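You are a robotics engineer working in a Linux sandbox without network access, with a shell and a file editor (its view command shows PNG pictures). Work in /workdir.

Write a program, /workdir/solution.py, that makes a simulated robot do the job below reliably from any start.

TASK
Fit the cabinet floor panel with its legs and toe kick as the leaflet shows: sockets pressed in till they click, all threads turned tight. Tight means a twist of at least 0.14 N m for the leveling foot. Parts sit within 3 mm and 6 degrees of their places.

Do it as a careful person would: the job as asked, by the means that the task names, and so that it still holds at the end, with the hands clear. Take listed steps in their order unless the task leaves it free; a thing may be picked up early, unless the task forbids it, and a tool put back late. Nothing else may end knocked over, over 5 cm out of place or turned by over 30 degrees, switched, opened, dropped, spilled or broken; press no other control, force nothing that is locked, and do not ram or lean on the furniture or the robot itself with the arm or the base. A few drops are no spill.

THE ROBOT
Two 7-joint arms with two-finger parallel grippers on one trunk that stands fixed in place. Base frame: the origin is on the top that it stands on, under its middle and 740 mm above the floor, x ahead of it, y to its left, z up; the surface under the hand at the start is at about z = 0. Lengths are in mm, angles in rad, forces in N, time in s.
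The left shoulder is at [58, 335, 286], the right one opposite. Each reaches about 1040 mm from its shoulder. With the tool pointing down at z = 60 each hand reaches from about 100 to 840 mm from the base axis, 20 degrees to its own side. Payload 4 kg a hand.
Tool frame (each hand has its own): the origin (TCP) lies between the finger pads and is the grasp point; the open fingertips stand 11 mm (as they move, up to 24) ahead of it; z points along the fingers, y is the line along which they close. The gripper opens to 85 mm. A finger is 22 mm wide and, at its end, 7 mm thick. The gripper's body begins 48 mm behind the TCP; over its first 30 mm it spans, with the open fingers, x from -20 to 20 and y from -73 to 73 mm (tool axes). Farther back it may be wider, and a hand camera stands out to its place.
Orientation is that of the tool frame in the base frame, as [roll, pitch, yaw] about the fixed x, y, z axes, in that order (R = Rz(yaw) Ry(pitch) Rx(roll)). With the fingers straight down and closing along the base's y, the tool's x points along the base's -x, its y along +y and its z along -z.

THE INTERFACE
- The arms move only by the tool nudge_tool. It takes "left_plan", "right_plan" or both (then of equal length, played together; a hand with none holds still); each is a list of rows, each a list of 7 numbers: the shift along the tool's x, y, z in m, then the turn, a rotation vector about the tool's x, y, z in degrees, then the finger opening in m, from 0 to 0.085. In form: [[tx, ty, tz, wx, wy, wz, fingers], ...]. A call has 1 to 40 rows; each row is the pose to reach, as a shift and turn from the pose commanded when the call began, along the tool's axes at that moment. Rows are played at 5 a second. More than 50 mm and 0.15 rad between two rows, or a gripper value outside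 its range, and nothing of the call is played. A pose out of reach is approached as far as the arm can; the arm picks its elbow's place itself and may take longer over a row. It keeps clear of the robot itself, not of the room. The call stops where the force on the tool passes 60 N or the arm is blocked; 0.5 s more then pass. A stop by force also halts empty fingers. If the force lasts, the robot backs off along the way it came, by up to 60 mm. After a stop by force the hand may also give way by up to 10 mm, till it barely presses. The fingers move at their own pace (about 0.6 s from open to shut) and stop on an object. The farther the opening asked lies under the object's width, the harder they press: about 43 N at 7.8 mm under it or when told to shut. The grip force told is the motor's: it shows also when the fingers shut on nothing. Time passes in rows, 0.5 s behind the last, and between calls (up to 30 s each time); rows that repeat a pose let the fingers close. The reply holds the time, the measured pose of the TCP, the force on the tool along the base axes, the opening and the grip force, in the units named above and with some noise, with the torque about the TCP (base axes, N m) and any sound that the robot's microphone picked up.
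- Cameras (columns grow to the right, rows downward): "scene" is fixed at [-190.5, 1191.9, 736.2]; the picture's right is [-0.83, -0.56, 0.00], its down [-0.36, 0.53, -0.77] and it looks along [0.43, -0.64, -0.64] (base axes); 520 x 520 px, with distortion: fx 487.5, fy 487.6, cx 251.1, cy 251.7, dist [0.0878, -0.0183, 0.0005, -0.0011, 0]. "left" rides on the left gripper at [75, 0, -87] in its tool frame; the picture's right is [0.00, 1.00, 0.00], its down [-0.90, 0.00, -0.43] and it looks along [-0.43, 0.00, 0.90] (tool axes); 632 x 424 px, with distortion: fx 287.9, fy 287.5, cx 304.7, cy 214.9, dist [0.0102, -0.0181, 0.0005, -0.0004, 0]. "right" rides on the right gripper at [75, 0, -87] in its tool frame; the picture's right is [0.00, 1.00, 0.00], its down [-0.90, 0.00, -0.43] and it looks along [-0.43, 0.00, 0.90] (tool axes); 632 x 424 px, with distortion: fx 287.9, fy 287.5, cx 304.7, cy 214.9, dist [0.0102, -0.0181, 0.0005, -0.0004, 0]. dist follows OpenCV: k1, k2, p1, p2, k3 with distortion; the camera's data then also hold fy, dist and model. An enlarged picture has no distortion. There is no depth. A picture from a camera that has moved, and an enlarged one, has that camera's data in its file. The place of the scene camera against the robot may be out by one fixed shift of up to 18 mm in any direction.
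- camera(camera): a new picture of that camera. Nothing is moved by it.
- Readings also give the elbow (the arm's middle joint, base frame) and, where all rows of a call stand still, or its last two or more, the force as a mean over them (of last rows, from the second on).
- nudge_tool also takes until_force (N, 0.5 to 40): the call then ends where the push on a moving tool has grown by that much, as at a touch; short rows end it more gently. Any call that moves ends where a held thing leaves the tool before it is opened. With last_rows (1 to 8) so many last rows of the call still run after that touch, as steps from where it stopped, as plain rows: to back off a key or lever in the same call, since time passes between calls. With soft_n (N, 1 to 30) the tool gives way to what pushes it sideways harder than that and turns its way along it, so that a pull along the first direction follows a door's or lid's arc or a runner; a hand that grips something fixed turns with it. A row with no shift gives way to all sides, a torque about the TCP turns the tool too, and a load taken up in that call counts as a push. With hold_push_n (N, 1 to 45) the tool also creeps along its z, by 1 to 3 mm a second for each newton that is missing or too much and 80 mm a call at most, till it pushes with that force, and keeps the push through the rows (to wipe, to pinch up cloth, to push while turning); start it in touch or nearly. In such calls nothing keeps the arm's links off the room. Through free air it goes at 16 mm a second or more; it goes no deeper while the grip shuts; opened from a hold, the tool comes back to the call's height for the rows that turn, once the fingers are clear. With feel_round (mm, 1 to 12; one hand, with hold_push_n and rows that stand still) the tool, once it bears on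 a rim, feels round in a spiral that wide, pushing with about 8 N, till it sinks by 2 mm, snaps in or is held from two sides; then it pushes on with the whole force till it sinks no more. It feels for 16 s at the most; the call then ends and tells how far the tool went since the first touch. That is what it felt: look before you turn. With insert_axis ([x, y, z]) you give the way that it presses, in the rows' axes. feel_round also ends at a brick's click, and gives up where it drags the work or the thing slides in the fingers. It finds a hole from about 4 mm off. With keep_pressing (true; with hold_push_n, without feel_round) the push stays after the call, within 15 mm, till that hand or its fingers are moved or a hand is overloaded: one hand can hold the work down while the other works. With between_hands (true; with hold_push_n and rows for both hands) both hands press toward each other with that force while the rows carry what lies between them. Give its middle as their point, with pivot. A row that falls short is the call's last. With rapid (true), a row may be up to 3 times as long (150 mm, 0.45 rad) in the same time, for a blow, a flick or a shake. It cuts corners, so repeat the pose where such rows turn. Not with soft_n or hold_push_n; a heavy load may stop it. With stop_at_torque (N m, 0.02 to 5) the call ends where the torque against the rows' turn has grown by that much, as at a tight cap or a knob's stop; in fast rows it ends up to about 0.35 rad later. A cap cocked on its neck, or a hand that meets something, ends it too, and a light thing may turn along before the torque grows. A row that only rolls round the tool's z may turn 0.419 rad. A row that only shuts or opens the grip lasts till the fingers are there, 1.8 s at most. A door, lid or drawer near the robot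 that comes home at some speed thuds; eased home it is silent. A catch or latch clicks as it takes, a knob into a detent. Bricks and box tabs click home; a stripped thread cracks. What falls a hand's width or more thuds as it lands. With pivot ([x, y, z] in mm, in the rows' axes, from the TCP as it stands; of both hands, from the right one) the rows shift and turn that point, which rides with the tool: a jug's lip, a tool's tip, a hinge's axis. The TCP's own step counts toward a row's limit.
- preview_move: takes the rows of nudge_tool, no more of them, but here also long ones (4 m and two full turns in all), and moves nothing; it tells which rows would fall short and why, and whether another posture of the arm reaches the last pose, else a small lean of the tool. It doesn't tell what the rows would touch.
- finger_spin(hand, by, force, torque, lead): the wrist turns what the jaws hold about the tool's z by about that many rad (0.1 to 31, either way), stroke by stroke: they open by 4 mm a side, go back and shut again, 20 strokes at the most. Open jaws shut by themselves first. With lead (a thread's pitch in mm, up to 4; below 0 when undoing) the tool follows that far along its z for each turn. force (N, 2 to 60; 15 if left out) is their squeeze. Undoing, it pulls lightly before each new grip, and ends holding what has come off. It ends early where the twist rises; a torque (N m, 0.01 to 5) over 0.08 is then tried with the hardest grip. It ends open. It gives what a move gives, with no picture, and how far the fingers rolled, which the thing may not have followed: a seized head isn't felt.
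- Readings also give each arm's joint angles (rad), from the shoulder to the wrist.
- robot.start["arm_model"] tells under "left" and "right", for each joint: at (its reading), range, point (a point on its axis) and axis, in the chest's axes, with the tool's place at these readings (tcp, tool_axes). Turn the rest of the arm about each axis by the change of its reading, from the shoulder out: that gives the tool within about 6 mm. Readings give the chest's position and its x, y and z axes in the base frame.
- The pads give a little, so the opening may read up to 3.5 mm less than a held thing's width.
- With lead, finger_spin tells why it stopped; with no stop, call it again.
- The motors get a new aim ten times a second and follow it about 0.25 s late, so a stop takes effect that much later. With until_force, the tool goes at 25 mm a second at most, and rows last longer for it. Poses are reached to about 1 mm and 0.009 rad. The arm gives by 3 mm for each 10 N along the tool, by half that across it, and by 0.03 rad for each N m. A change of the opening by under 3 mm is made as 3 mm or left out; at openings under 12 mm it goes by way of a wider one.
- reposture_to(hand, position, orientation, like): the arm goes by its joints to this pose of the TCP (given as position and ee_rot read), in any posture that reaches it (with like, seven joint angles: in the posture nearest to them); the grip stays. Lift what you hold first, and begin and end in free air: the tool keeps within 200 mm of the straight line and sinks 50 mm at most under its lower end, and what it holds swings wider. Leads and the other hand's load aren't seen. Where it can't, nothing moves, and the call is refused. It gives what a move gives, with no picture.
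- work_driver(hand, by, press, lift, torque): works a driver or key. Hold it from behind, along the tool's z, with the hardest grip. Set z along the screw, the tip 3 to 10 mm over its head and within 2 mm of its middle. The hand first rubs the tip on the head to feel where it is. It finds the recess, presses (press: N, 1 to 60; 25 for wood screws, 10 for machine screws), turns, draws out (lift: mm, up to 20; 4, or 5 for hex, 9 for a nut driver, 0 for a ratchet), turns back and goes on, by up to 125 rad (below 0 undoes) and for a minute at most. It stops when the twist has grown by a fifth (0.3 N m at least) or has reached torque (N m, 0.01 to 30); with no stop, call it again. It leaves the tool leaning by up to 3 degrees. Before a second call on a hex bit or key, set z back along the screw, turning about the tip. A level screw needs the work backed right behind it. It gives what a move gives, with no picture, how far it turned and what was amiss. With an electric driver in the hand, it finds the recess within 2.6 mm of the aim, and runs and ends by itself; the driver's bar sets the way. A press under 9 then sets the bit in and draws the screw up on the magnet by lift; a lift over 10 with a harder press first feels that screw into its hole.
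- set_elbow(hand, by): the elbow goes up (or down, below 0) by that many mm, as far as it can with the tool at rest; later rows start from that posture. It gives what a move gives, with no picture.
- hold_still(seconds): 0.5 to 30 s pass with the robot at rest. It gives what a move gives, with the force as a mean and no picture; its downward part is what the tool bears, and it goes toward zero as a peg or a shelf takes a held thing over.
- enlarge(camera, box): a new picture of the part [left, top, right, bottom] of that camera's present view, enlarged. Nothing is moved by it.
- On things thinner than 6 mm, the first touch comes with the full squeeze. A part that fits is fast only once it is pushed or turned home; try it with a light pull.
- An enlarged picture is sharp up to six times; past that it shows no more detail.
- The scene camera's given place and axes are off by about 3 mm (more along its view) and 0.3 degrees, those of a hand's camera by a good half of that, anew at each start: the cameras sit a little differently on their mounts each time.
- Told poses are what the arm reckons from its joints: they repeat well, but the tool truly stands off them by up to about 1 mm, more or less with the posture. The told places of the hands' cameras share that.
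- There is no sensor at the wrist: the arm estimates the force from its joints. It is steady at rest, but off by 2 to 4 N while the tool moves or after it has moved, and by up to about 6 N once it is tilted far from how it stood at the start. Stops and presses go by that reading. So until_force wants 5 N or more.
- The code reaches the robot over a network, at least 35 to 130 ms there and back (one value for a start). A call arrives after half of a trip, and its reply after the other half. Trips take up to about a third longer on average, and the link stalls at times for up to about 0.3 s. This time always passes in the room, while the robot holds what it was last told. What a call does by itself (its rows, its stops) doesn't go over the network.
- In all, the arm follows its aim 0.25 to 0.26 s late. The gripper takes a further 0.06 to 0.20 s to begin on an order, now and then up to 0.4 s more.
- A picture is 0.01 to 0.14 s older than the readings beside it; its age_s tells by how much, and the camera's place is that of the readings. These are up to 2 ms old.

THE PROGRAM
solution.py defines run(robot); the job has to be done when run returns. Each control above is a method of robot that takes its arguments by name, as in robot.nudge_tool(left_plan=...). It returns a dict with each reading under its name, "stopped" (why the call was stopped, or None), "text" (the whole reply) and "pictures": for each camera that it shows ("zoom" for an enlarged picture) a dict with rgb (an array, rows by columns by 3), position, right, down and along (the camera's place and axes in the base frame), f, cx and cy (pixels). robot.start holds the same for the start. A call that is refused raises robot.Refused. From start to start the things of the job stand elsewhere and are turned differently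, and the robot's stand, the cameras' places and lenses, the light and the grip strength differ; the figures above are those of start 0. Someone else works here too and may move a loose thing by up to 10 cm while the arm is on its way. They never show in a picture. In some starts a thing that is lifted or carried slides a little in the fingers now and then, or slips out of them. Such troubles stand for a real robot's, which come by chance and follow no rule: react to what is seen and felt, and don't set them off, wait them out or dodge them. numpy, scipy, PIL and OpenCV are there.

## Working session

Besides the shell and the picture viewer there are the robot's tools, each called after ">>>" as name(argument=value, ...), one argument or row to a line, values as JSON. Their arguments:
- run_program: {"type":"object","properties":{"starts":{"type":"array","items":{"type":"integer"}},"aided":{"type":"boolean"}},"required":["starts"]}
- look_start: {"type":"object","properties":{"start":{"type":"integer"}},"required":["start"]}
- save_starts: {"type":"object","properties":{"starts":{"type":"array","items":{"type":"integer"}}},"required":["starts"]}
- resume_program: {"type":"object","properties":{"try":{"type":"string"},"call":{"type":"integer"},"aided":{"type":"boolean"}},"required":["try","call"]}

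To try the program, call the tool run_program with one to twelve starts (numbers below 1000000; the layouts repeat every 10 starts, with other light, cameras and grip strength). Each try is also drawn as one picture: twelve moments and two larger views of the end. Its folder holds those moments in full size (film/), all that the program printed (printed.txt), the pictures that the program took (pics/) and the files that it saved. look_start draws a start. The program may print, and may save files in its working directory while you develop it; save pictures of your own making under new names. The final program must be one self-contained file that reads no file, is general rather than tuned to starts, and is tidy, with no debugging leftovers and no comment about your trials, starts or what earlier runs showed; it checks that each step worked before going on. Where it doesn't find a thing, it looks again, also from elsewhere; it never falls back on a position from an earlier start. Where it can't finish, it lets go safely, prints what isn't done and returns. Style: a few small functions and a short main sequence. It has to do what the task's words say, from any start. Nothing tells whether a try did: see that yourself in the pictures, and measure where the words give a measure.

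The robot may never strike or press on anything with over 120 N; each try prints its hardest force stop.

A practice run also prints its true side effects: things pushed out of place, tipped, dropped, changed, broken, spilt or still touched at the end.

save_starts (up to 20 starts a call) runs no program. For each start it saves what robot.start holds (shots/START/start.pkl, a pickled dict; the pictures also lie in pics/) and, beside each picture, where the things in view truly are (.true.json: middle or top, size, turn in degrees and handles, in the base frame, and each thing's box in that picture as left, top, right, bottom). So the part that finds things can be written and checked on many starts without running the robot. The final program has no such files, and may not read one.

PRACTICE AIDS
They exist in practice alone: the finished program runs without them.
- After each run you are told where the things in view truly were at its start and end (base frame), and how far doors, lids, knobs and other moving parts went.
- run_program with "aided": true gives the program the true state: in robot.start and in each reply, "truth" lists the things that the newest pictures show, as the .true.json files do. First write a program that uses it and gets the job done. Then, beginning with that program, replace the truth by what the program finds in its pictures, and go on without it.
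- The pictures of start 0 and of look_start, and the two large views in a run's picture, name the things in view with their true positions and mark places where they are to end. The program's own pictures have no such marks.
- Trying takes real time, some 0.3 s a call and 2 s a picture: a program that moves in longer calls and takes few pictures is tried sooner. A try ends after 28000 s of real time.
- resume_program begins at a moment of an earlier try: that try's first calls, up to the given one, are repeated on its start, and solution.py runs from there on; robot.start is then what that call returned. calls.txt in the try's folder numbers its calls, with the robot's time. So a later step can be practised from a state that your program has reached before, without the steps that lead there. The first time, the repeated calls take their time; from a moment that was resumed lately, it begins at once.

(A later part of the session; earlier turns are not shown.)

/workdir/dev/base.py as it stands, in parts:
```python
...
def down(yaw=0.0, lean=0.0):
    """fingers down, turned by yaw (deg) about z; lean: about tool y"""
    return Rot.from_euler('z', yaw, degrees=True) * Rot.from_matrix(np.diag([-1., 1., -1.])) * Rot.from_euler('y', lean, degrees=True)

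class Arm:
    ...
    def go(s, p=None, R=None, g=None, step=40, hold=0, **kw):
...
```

```bash
cd /workdir && ls runs/002_start0 runs/002_start0/*; cat runs/002_start0/calls.txt; cat > dev/mont.py <<'EOF'
import sys
from PIL import Image, ImageDraw
out=sys.argv[1]; cols=int(sys.argv[2]); fs=sys.argv[3:]
ims=[Image.open(f).convert('RGB') for f in fs]
w=max(i.width for i in ims); h=max(i.height for i in ims)
rows=(len(ims)+cols-1)//cols
W=Image.new('RGB',(w*cols,h*rows))
for k,i in enumerate(ims):
    W.paste(i,(w*(k%cols),h*(k//cols)))
    ImageDraw.Draw(W).text((w*(k%cols)+3,h*(k//cols)+3),fs[k].split('/')[-1],fill=(255,0,255))
W.save(out)
EOF
python3 dev/mont.py m.png 3 $(ls runs/002_start0/pics/*.png | grep -v /000_)
```

```text
runs/002_start0/calls.txt
runs/002_start0/film.png
runs/002_start0/printed.txt
runs/002_start0/solution.py

runs/002_start0:
calls.txt
film
film.png
pics
printed.txt
solution.py

runs/002_start0/film:
00_0s.png
01_0s.png
02_0s.png
03_5s.png
04_5s.png
05_5s.png
06_5s.png
07_5s.png
08_5s.png
09_6s.png
10_6s.png
11_6s.png

runs/002_start0/pics:
000_left.json
000_left.png
000_right.json
000_right.png
000_scene.json
000_scene.png
003_left.json
003_left.png
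004_zoom.json
004_zoom.png
005_zoom.json
005_zoom.png
006_zoom.json
006_zoom.png
009_left.json
009_left.png
010_zoom.json
010_zoom.png
011_zoom.json
011_zoom.png
012_zoom.json
012_zoom.png
013_zoom.json
013_zoom.png
014_zoom.json
014_zoom.png
015_zoom.json
015_zoom.png
016_zoom.json
016_zoom.png
017_zoom.json
017_zoom.png
1 1.8 s nudge_tool
2 3.1 s nudge_tool
3 3.2 s camera
4 3.3 s enlarge
5 3.4 s enlarge
6 3.4 s enlarge
7 5.2 s nudge_tool
8 5.3 s camera
9 5.4 s enlarge
10 5.4 s enlarge
11 5.5 s enlarge
12 5.6 s enlarge
13 5.7 s enlarge
14 5.8 s enlarge
15 5.8 s enlarge
16 5.9 s enlarge
```

View /workdir/m.png

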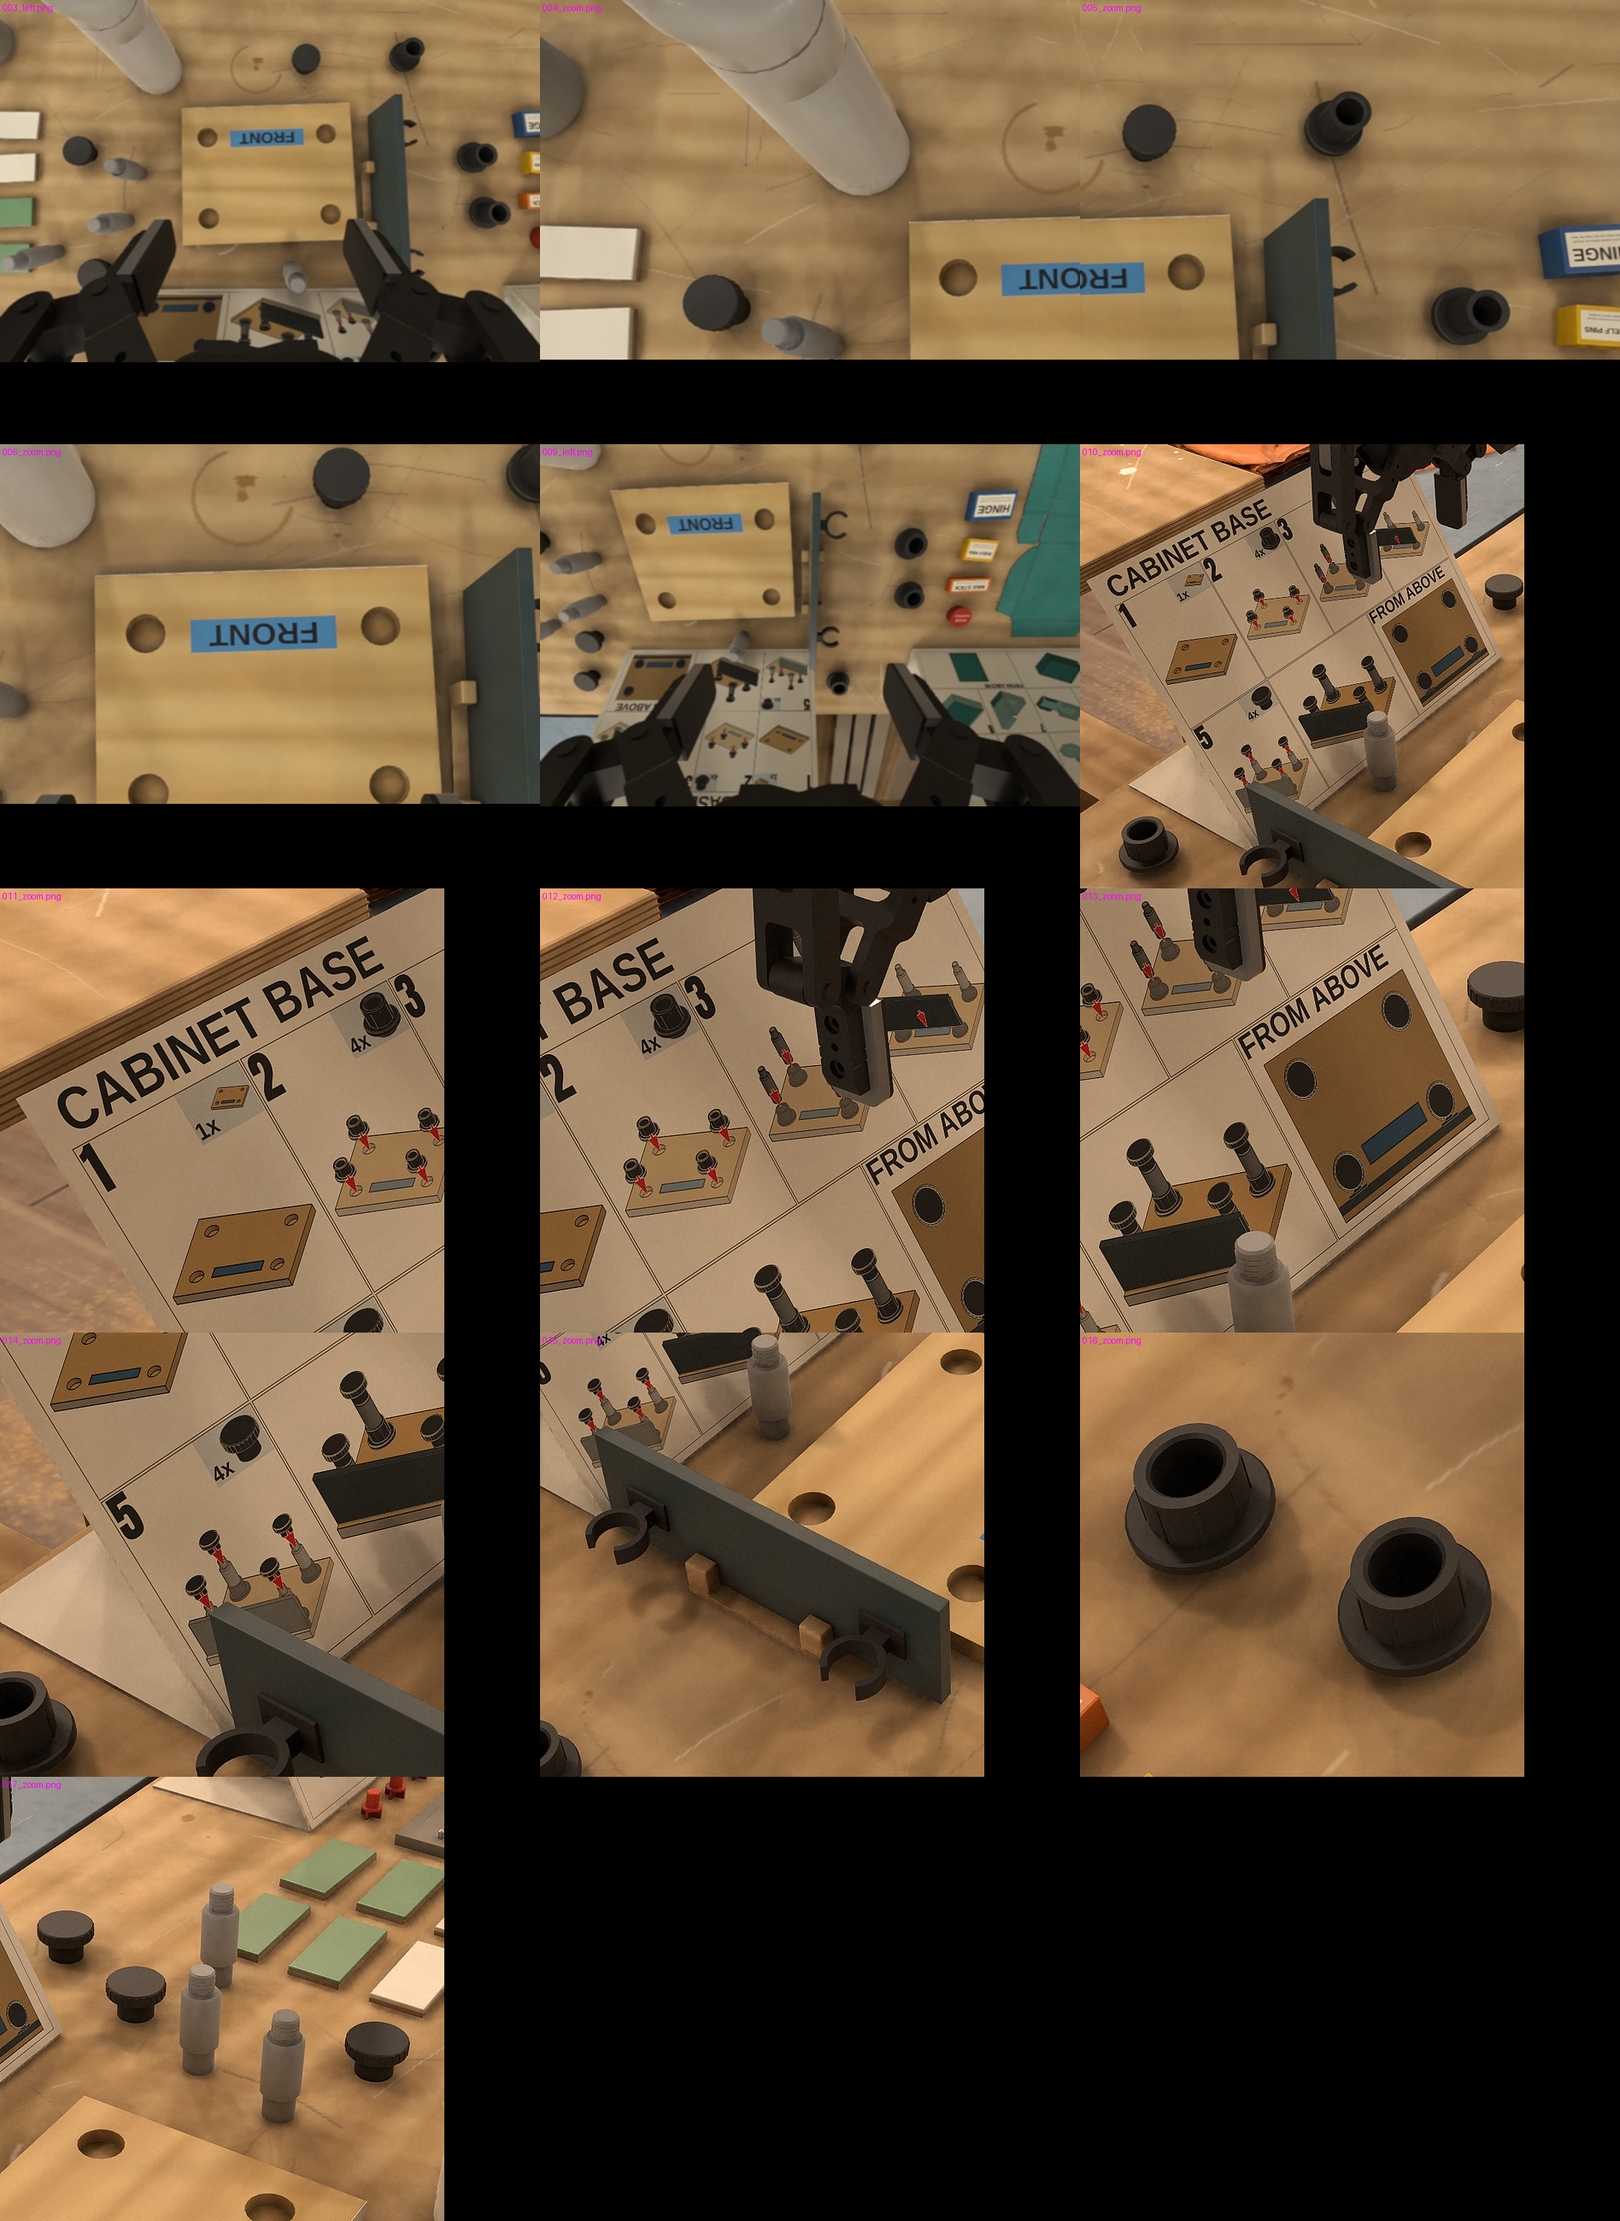

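```bash
cd /workdir && cat >> dev/base.py <<'EOF'

CAM = np.array([75., 0, -87])
def project(pic, P):
    d = np.atleast_2d(P) - pic['position']
    x, y = d @ pic['right'] / (d @ pic['along']), d @ pic['down'] / (d @ pic['along'])
    if 'dist' in pic:
        k1, k2, p1, p2, k3 = pic['dist']; r2 = x * x + y * y; k = 1 + k1 * r2 + k2 * r2 * r2
        x, y = x * k + 2 * p1 * x * y + p2 * (r2 + 2 * x * x), y * k + p1 * (r2 + 2 * y * y) + 2 * p2 * x * y
    return np.stack([pic['cx'] + pic['f'] * x, pic['cy'] + pic.get('fy', pic['f']) * y], -1)
def zoom(robot, cam, pic, P, half):
    u, v = project(pic, P)[0]
    h = half * pic['f'] / ((np.array(P) - pic['position']) @ pic['along'])
    H, W = pic['rgb'].shape[:2]
    a = W / H
    box = [max(0, u - h * a), max(0, v - h), min(W, u + h * a), min(H, v + h)]
    return robot.enlarge(camera=cam, box=[int(b) for b in box])['pictures']['zoom']
EOF
cat dev/base.py > solution.py; cat >> solution.py <<'EOF'

def run(robot):
    L = Arm(robot, 'left')
    L.go([300, 520, 330])
    R = down(0, -55)
    L.go(np.array([280, 520, 290]) - R.apply(CAM), R)
    pic = robot.camera(camera='left')['pictures']['left']
    for P in [[560,670,190],[560,570,190],[560,470,190],[560,370,190],[490,650,70],[490,520,70],[490,390,70]]:
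        zoom(robot, 'left', pic, P, 75)
    L.go([300, 520, 330], down(0))
EOF
```

```text
(no output)
```

>>> run_program(
  starts=[0],
  aided=true,
)

```text
start 0: the program ran to its end; ended at 7 s after 11 calls; force stops 0; side effects: none; picture: runs/003_start0/film.png
truly, at the start (base frame, mm): cabinet floor panel middle [256.0, 536.0, 10.0], turned -88.0 degrees; cabinet leg middle [394.0, 165.0, 47.0], turned -41.0 degrees; cabinet leg middle [424.0, 575.0, 47.0], turned 86.0 degrees; cabinet leg middle [340.0, 286.0, 47.0], turned -98.0 degrees; cabinet leg middle [254.0, 306.0, 47.0], turned 91.0 degrees; toe kick middle [300.0, 749.0, 52.0], turned 0.0 degrees; leg socket middle [40.0, 790.0, 21.0], turned -139.0 degrees; leveling foot middle [52.0, 605.0, 16.0], turned 13.0 degrees; leg socket middle [229.0, 904.0, 21.0], turned 117.0 degrees; leveling foot middle [426.0, 247.0, 16.0], turned -131.0 degrees; leg socket middle [328.0, 919.0, 21.0], turned -34.0 degrees; leveling foot middle [218.0, 210.0, 16.0], turned 117.0 degrees; leg socket middle [543.0, 790.0, 21.0], turned -108.0 degrees; leveling foot middle [531.0, 202.0, 16.0], turned -32.0 degrees; leaflet middle [554.0, 520.0, 133.0], turned -90.0 degrees; wall tile middle [405.0, 67.0, 5.0], turned -89.0 degrees
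truly, at the end (base frame, mm): cabinet floor panel middle [256.0, 536.0, 10.0], turned -88.0 degrees; cabinet leg middle [394.0, 165.0, 47.0], turned -41.0 degrees; cabinet leg middle [424.0, 575.0, 47.0], turned 86.0 degrees; cabinet leg middle [340.0, 286.0, 47.0], turned -98.0 degrees; cabinet leg middle [254.0, 306.0, 47.0], turned 91.0 degrees; toe kick middle [300.0, 749.0, 52.0], turned 0.0 degrees; leg socket middle [40.0, 790.0, 21.0], turned -139.0 degrees; leveling foot middle [52.0, 605.0, 16.0], turned 13.0 degrees; leg socket middle [229.0, 904.0, 21.0], turned 117.0 degrees; leveling foot middle [426.0, 247.0, 16.0], turned -131.0 degrees; leg socket middle [328.0, 919.0, 21.0], turned -34.0 degrees; leveling foot middle [218.0, 210.0, 16.0], turned 117.0 degrees; leg socket middle [543.0, 790.0, 21.0], turned -108.0 degrees; leveling foot middle [531.0, 202.0, 16.0], turned -32.0 degrees; wall tile middle [405.0, 67.0, 5.0], turned -89.0 degrees; wall tile middle [325.0, 67.0, 5.0], turned -88.0 degrees
```

```bash
cd /workdir && sed -i 's/^ims=\[Image.open(f).convert(.RGB.) for f in fs\]/import os\nims=[Image.open(f).convert("RGB").rotate(int(os.environ.get("ROT",0))) for f in fs]/' dev/mont.py && ROT=180 python3 dev/mont.py m.png 3 $(ls runs/003_start0/pics/*.png | grep -v /000_)
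```

```text
(no output)
```

View /workdir/m.png

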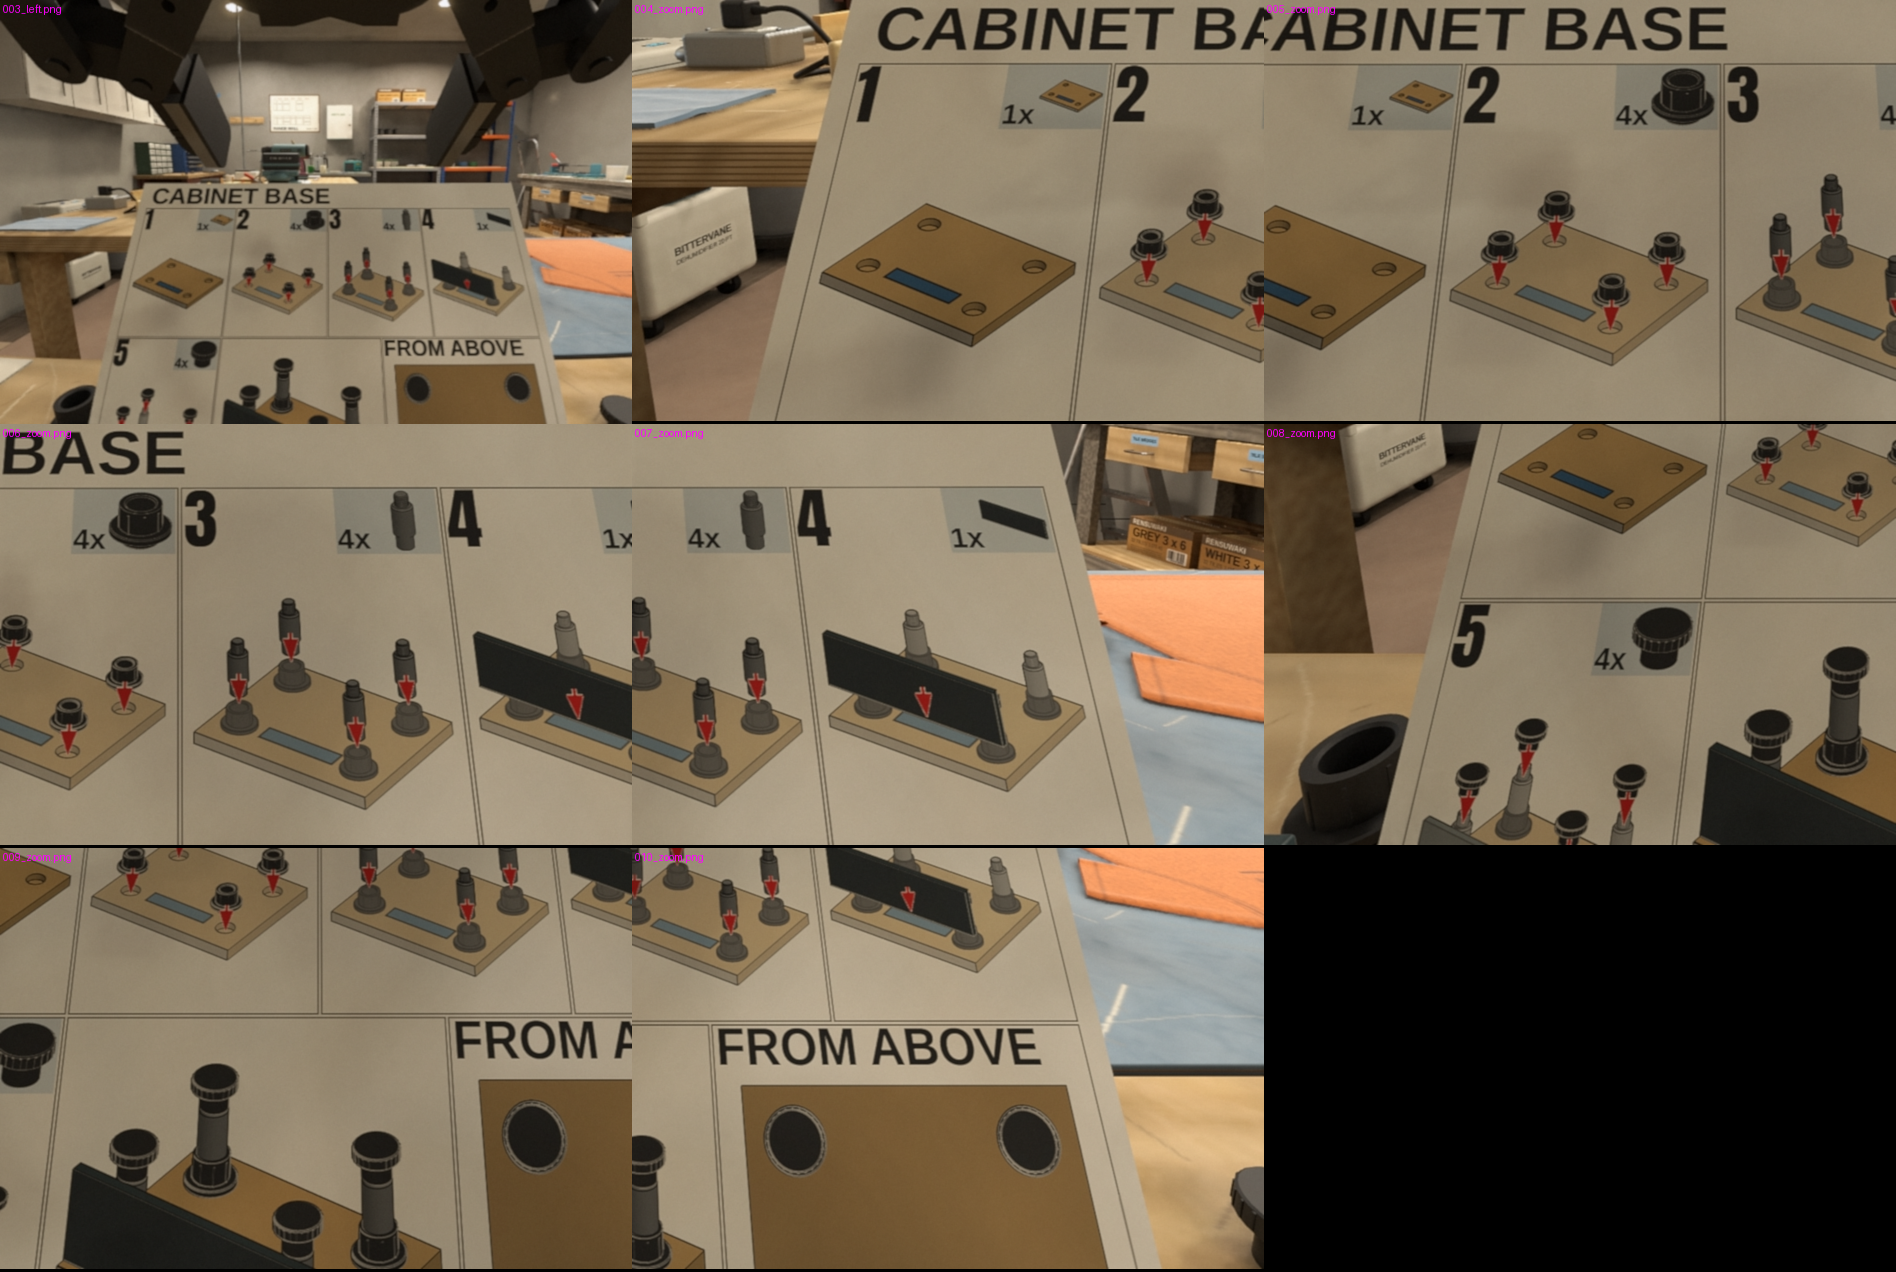

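```bash
cd /workdir && cat dev/base.py > solution.py; cat >> solution.py <<'EOF'

def view(robot, A, P, yaw, elev, dist, half, name):
    """camera looks at P along heading yaw, elev deg below horizontal"""
    R = down(yaw, -(90 - elev) + 25.5 - 10)
    d = Rot.from_euler('z', yaw, degrees=True).apply([np.cos(np.radians(elev)), 0, -np.sin(np.radians(elev))])
    p = np.array(P) - dist * d - R.apply(CAM)
    print(name, p)
    A.go([A.p[0], A.p[1], max(A.p[2], 260)])
    A.go([p[0], p[1], max(p[2], 260)], R)
    A.go(p, hold=2)
    pic = robot.camera(camera=A.hand)['pictures'][A.hand]
    z = zoom(robot, A.hand, pic, P, half)
    pickle.dump((pic, z), open(name + '.pkl', 'wb'))

def run(robot):
    L = Arm(robot, 'left'); Rr = Arm(robot, 'right')
    view(robot, L, [572, 312, 21], 0, 25, 200, 40, 'sock_side')
    view(robot, L, [387, 312, 21], 0, 80, 200, 40, 'sock_top')
    view(robot, L, [460, 210, 52], 0, 88, 220, 45, 'clip_top')
    view(robot, L, [350, 190, 52], 0, 88, 330, 170, 'kick_top')
    view(robot, L, [460, 210, 52], -70, 35, 220, 60, 'clip_side')
    L.go([400, 400, 300], down(0))
    view(robot, Rr, [541, -335, 47], 0, 20, 240, 60, 'leg_side')
    view(robot, Rr, [390, -349, 16], 0, 30, 230, 40, 'foot_side')
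    view(robot, Rr, [444, -130, 19], 0, 55, 200, 40, 'hole_side')
    view(robot, Rr, [364, -22, 19], 0, 88, 350, 150, 'panel_top')
EOF
```

```text
(no output)
```

>>> run_program(
  starts=[3],
  aided=true,
)

```text
start 3: the program ran to its end; ended at 52 s after 46 calls; force stops 0; side effects: none; picture: runs/004_start3/film.png
truly, at the start (base frame, mm): cabinet floor panel middle [364.0, -22.0, 10.0], turned -89.0 degrees; cabinet leg middle [453.0, -227.0, 47.0], turned 119.0 degrees; cabinet leg middle [371.0, -223.0, 47.0], turned -89.0 degrees; cabinet leg middle [541.0, -335.0, 47.0], turned -61.0 degrees; toe kick middle [350.0, 199.0, 52.0], turned 0.0 degrees; leg socket middle [280.0, 283.0, 21.0], turned 103.0 degrees; leg socket middle [387.0, 312.0, 21.0], turned -177.0 degrees; leveling foot middle [268.0, -271.0, 16.0], turned -94.0 degrees; leg socket middle [168.0, 335.0, 21.0], turned -147.0 degrees; leveling foot middle [314.0, -348.0, 16.0], turned 84.0 degrees; leg socket middle [572.0, 312.0, 21.0], turned -94.0 degrees; leveling foot middle [390.0, -349.0, 16.0], turned -103.0 degrees; leaflet middle [604.0, -30.0, 133.0], turned -90.0 degrees; bumper tin middle [425.0, 485.0, 10.0], turned -90.0 degrees; wax carton middle [357.0, 485.0, 9.0], turned -88.0 degrees; pin carton middle [290.0, 485.0, 10.0], turned -94.0 degrees
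truly, at the end (base frame, mm): cabinet floor panel middle [364.0, -22.0, 10.0], turned -89.0 degrees; cabinet leg middle [453.0, -227.0, 47.0], turned 119.0 degrees; cabinet leg middle [371.0, -223.0, 47.0], turned -89.0 degrees; cabinet leg middle [541.0, -335.0, 47.0], turned -61.0 degrees; cabinet leg middle [202.0, -213.0, 47.0], turned -81.0 degrees; toe kick middle [350.0, 199.0, 52.0], turned 0.0 degrees; leg socket middle [280.0, 283.0, 21.0], turned 103.0 degrees; leveling foot middle [156.0, 10.0, 16.0], turned -127.0 degrees; leg socket middle [387.0, 312.0, 21.0], turned -177.0 degrees; leveling foot middle [268.0, -271.0, 16.0], turned -94.0 degrees; leg socket middle [168.0, 335.0, 21.0], turned -147.0 degrees; leveling foot middle [314.0, -348.0, 16.0], turned 84.0 degrees; leg socket middle [572.0, 312.0, 21.0], turned -94.0 degrees; leveling foot middle [390.0, -349.0, 16.0], turned -103.0 degrees; leaflet middle [604.0, -30.0, 133.0], turned -90.0 degrees; bumper tin middle [425.0, 485.0, 10.0], turned -90.0 degrees
sock_side [505.60236522 312.         106.05211956]
sock_top [418.58649887 312.         124.17364991]
clip_top [504.9401081  210.         169.76139658]
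kick_top [391.10116346 190.         279.69438755]
clip_side [437.08369246 272.96203751 158.76134376]
leg_side [ 429.85454279 -335.          139.62234113]
foot_side [ 305.28704681 -349.          121.51540575]
hole_side [ 429.02402132 -130.          125.85611358]
panel_top [404.40317353 -22.         266.68220409]
```

```bash
cd /workdir && ls runs/004_start3/; ROT=180 python3 dev/mont.py m.png 3 $(ls runs/004_start3/pics/*zoom.png)
```

```text
calls.txt
clip_side.pkl
clip_top.pkl
film
film.png
foot_side.pkl
hole_side.pkl
kick_top.pkl
leg_side.pkl
panel_top.pkl
pics
printed.txt
sock_side.pkl
sock_top.pkl
solution.py
```

View /workdir/m.png

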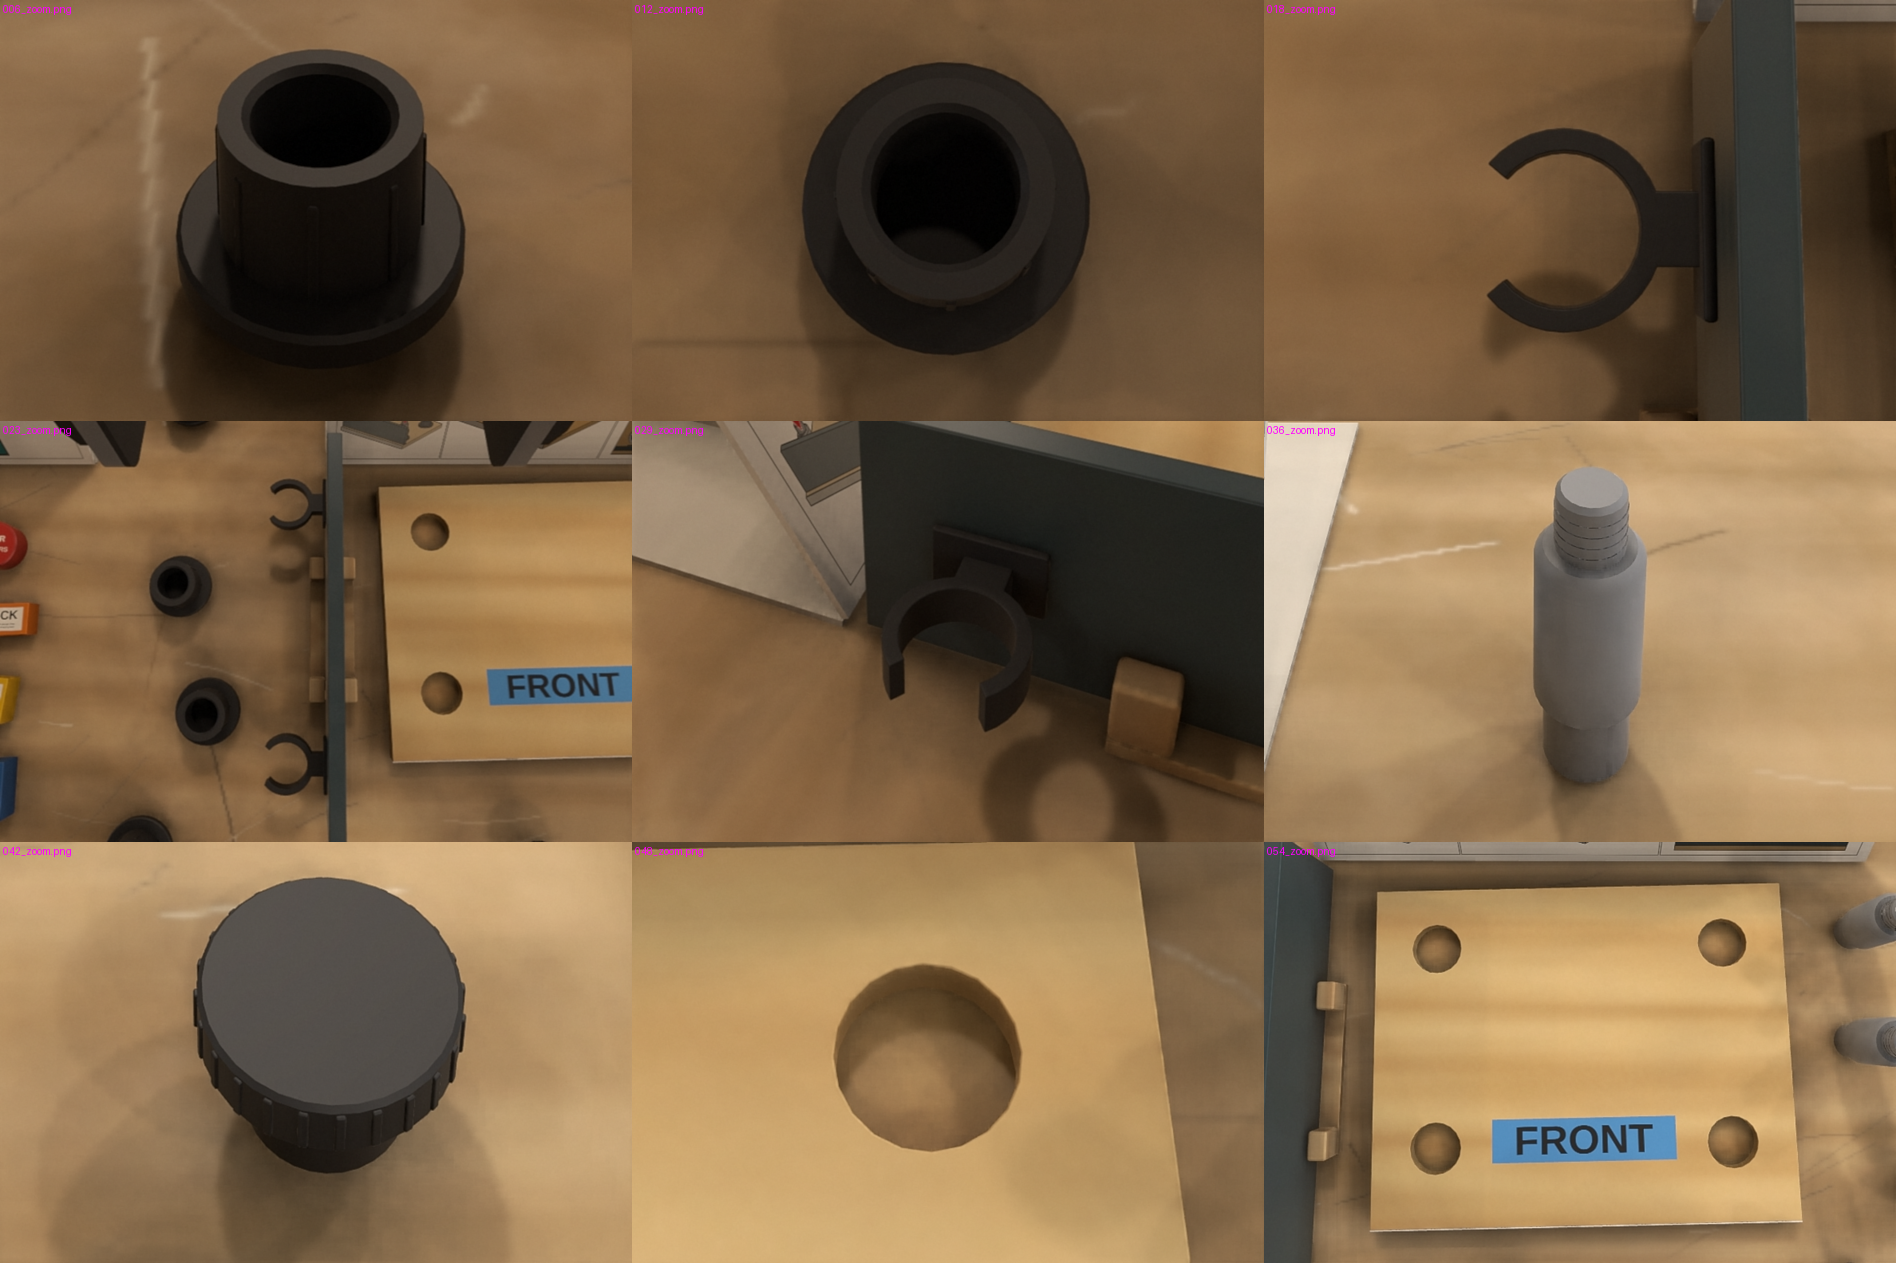

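```bash
cd /workdir && cat > dev/rect.py <<'EOF'
import sys; sys.path.insert(0,'/workdir/dev')
from base import *
def rectify(pic, O, U, V, w, h, s):
    """plane through O, axes U (right), V (up); half sizes w,h in mm; s px/mm"""
    a = np.arange(-w*s, w*s+1)/s; b = np.arange(h*s, -h*s-1, -1)/s
    A, B = np.meshgrid(a, b)
    P = np.array(O, float) + A[..., None]*np.array(U) + B[..., None]*np.array(V)
    uv = project(pic, P.reshape(-1, 3)).reshape(*A.shape, 2).astype(np.float32)
    return cv2.remap(pic['rgb'], uv[..., 0], uv[..., 1], cv2.INTER_LINEAR)
def grid(im, w, h, s, step=10, gamma=0.6):
    im = (255*(im/255.)**gamma).astype(np.uint8).copy()
    for x in range(-(w//step)*step, w+1, step):
        X = int((x+w)*s); im[::4, X] = (255,255,0); cv2.putText(im, str(x), (X+2, 12), 0, 0.4, (255,0,255))
    for y in range(-(h//step)*step, h+1, step):
        Y = int((h-y)*s); im[Y, ::4] = (255,255,0); cv2.putText(im, str(y), (2, Y-2), 0, 0.4, (255,0,255))
    return im
def save(name, ims, cols=None):
    cols = cols or len(ims)
    H = max(i.shape[0] for i in ims); W = max(i.shape[1] for i in ims)
    out = np.zeros((H*((len(ims)+cols-1)//cols), W*cols, 3), np.uint8)
    for k, i in enumerate(ims):
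        if i.ndim == 2: i = np.dstack([i]*3)
        out[H*(k//cols):H*(k//cols)+i.shape[0], W*(k%cols):W*(k%cols)+i.shape[1]] = i
    cv2.imwrite(name, out[..., ::-1])
EOF
cat > dev/t1.py <<'EOF'
from rect import *
d='/workdir/runs/004_start3/'
L=lambda n: pickle.load(open(d+n+'.pkl','rb'))[1]
ims=[]
X,Y,Z=np.eye(3)
ims.append(grid(rectify(L('sock_top'),[387,312,41],-Y,X,40,40,8),40,40,8))
ims.append(grid(rectify(L('sock_side'),[572,312,20],-Y,Z,40,40,8),40,40,8))
ims.append(grid(rectify(L('leg_side'),[541,-335,50],-Y,Z,40,60,8),40,60,8))
ims.append(grid(rectify(L('foot_side'),[390,-349,20],-Y,Z,40,40,8),40,40,8))
ims.append(grid(rectify(L('hole_side'),[444,-130,19],-Y,X,40,40,8),40,40,8))
ims.append(grid(rectify(L('clip_top'),[460,200,58],-Y,X,40,40,8),40,40,8))
save('/workdir/m.png',ims,3)
ims=[grid(rectify(L('panel_top'),[364,-22,19],-Y,X,170,140,3),170,140,3,20),grid(rectify(L('kick_top'),[350,200,98],-Y,X,60,160,3),60,160,3,20)]
save('/workdir/m2.png',ims)
EOF
cd dev && python3 t1.py
```

```text
(no output)
```

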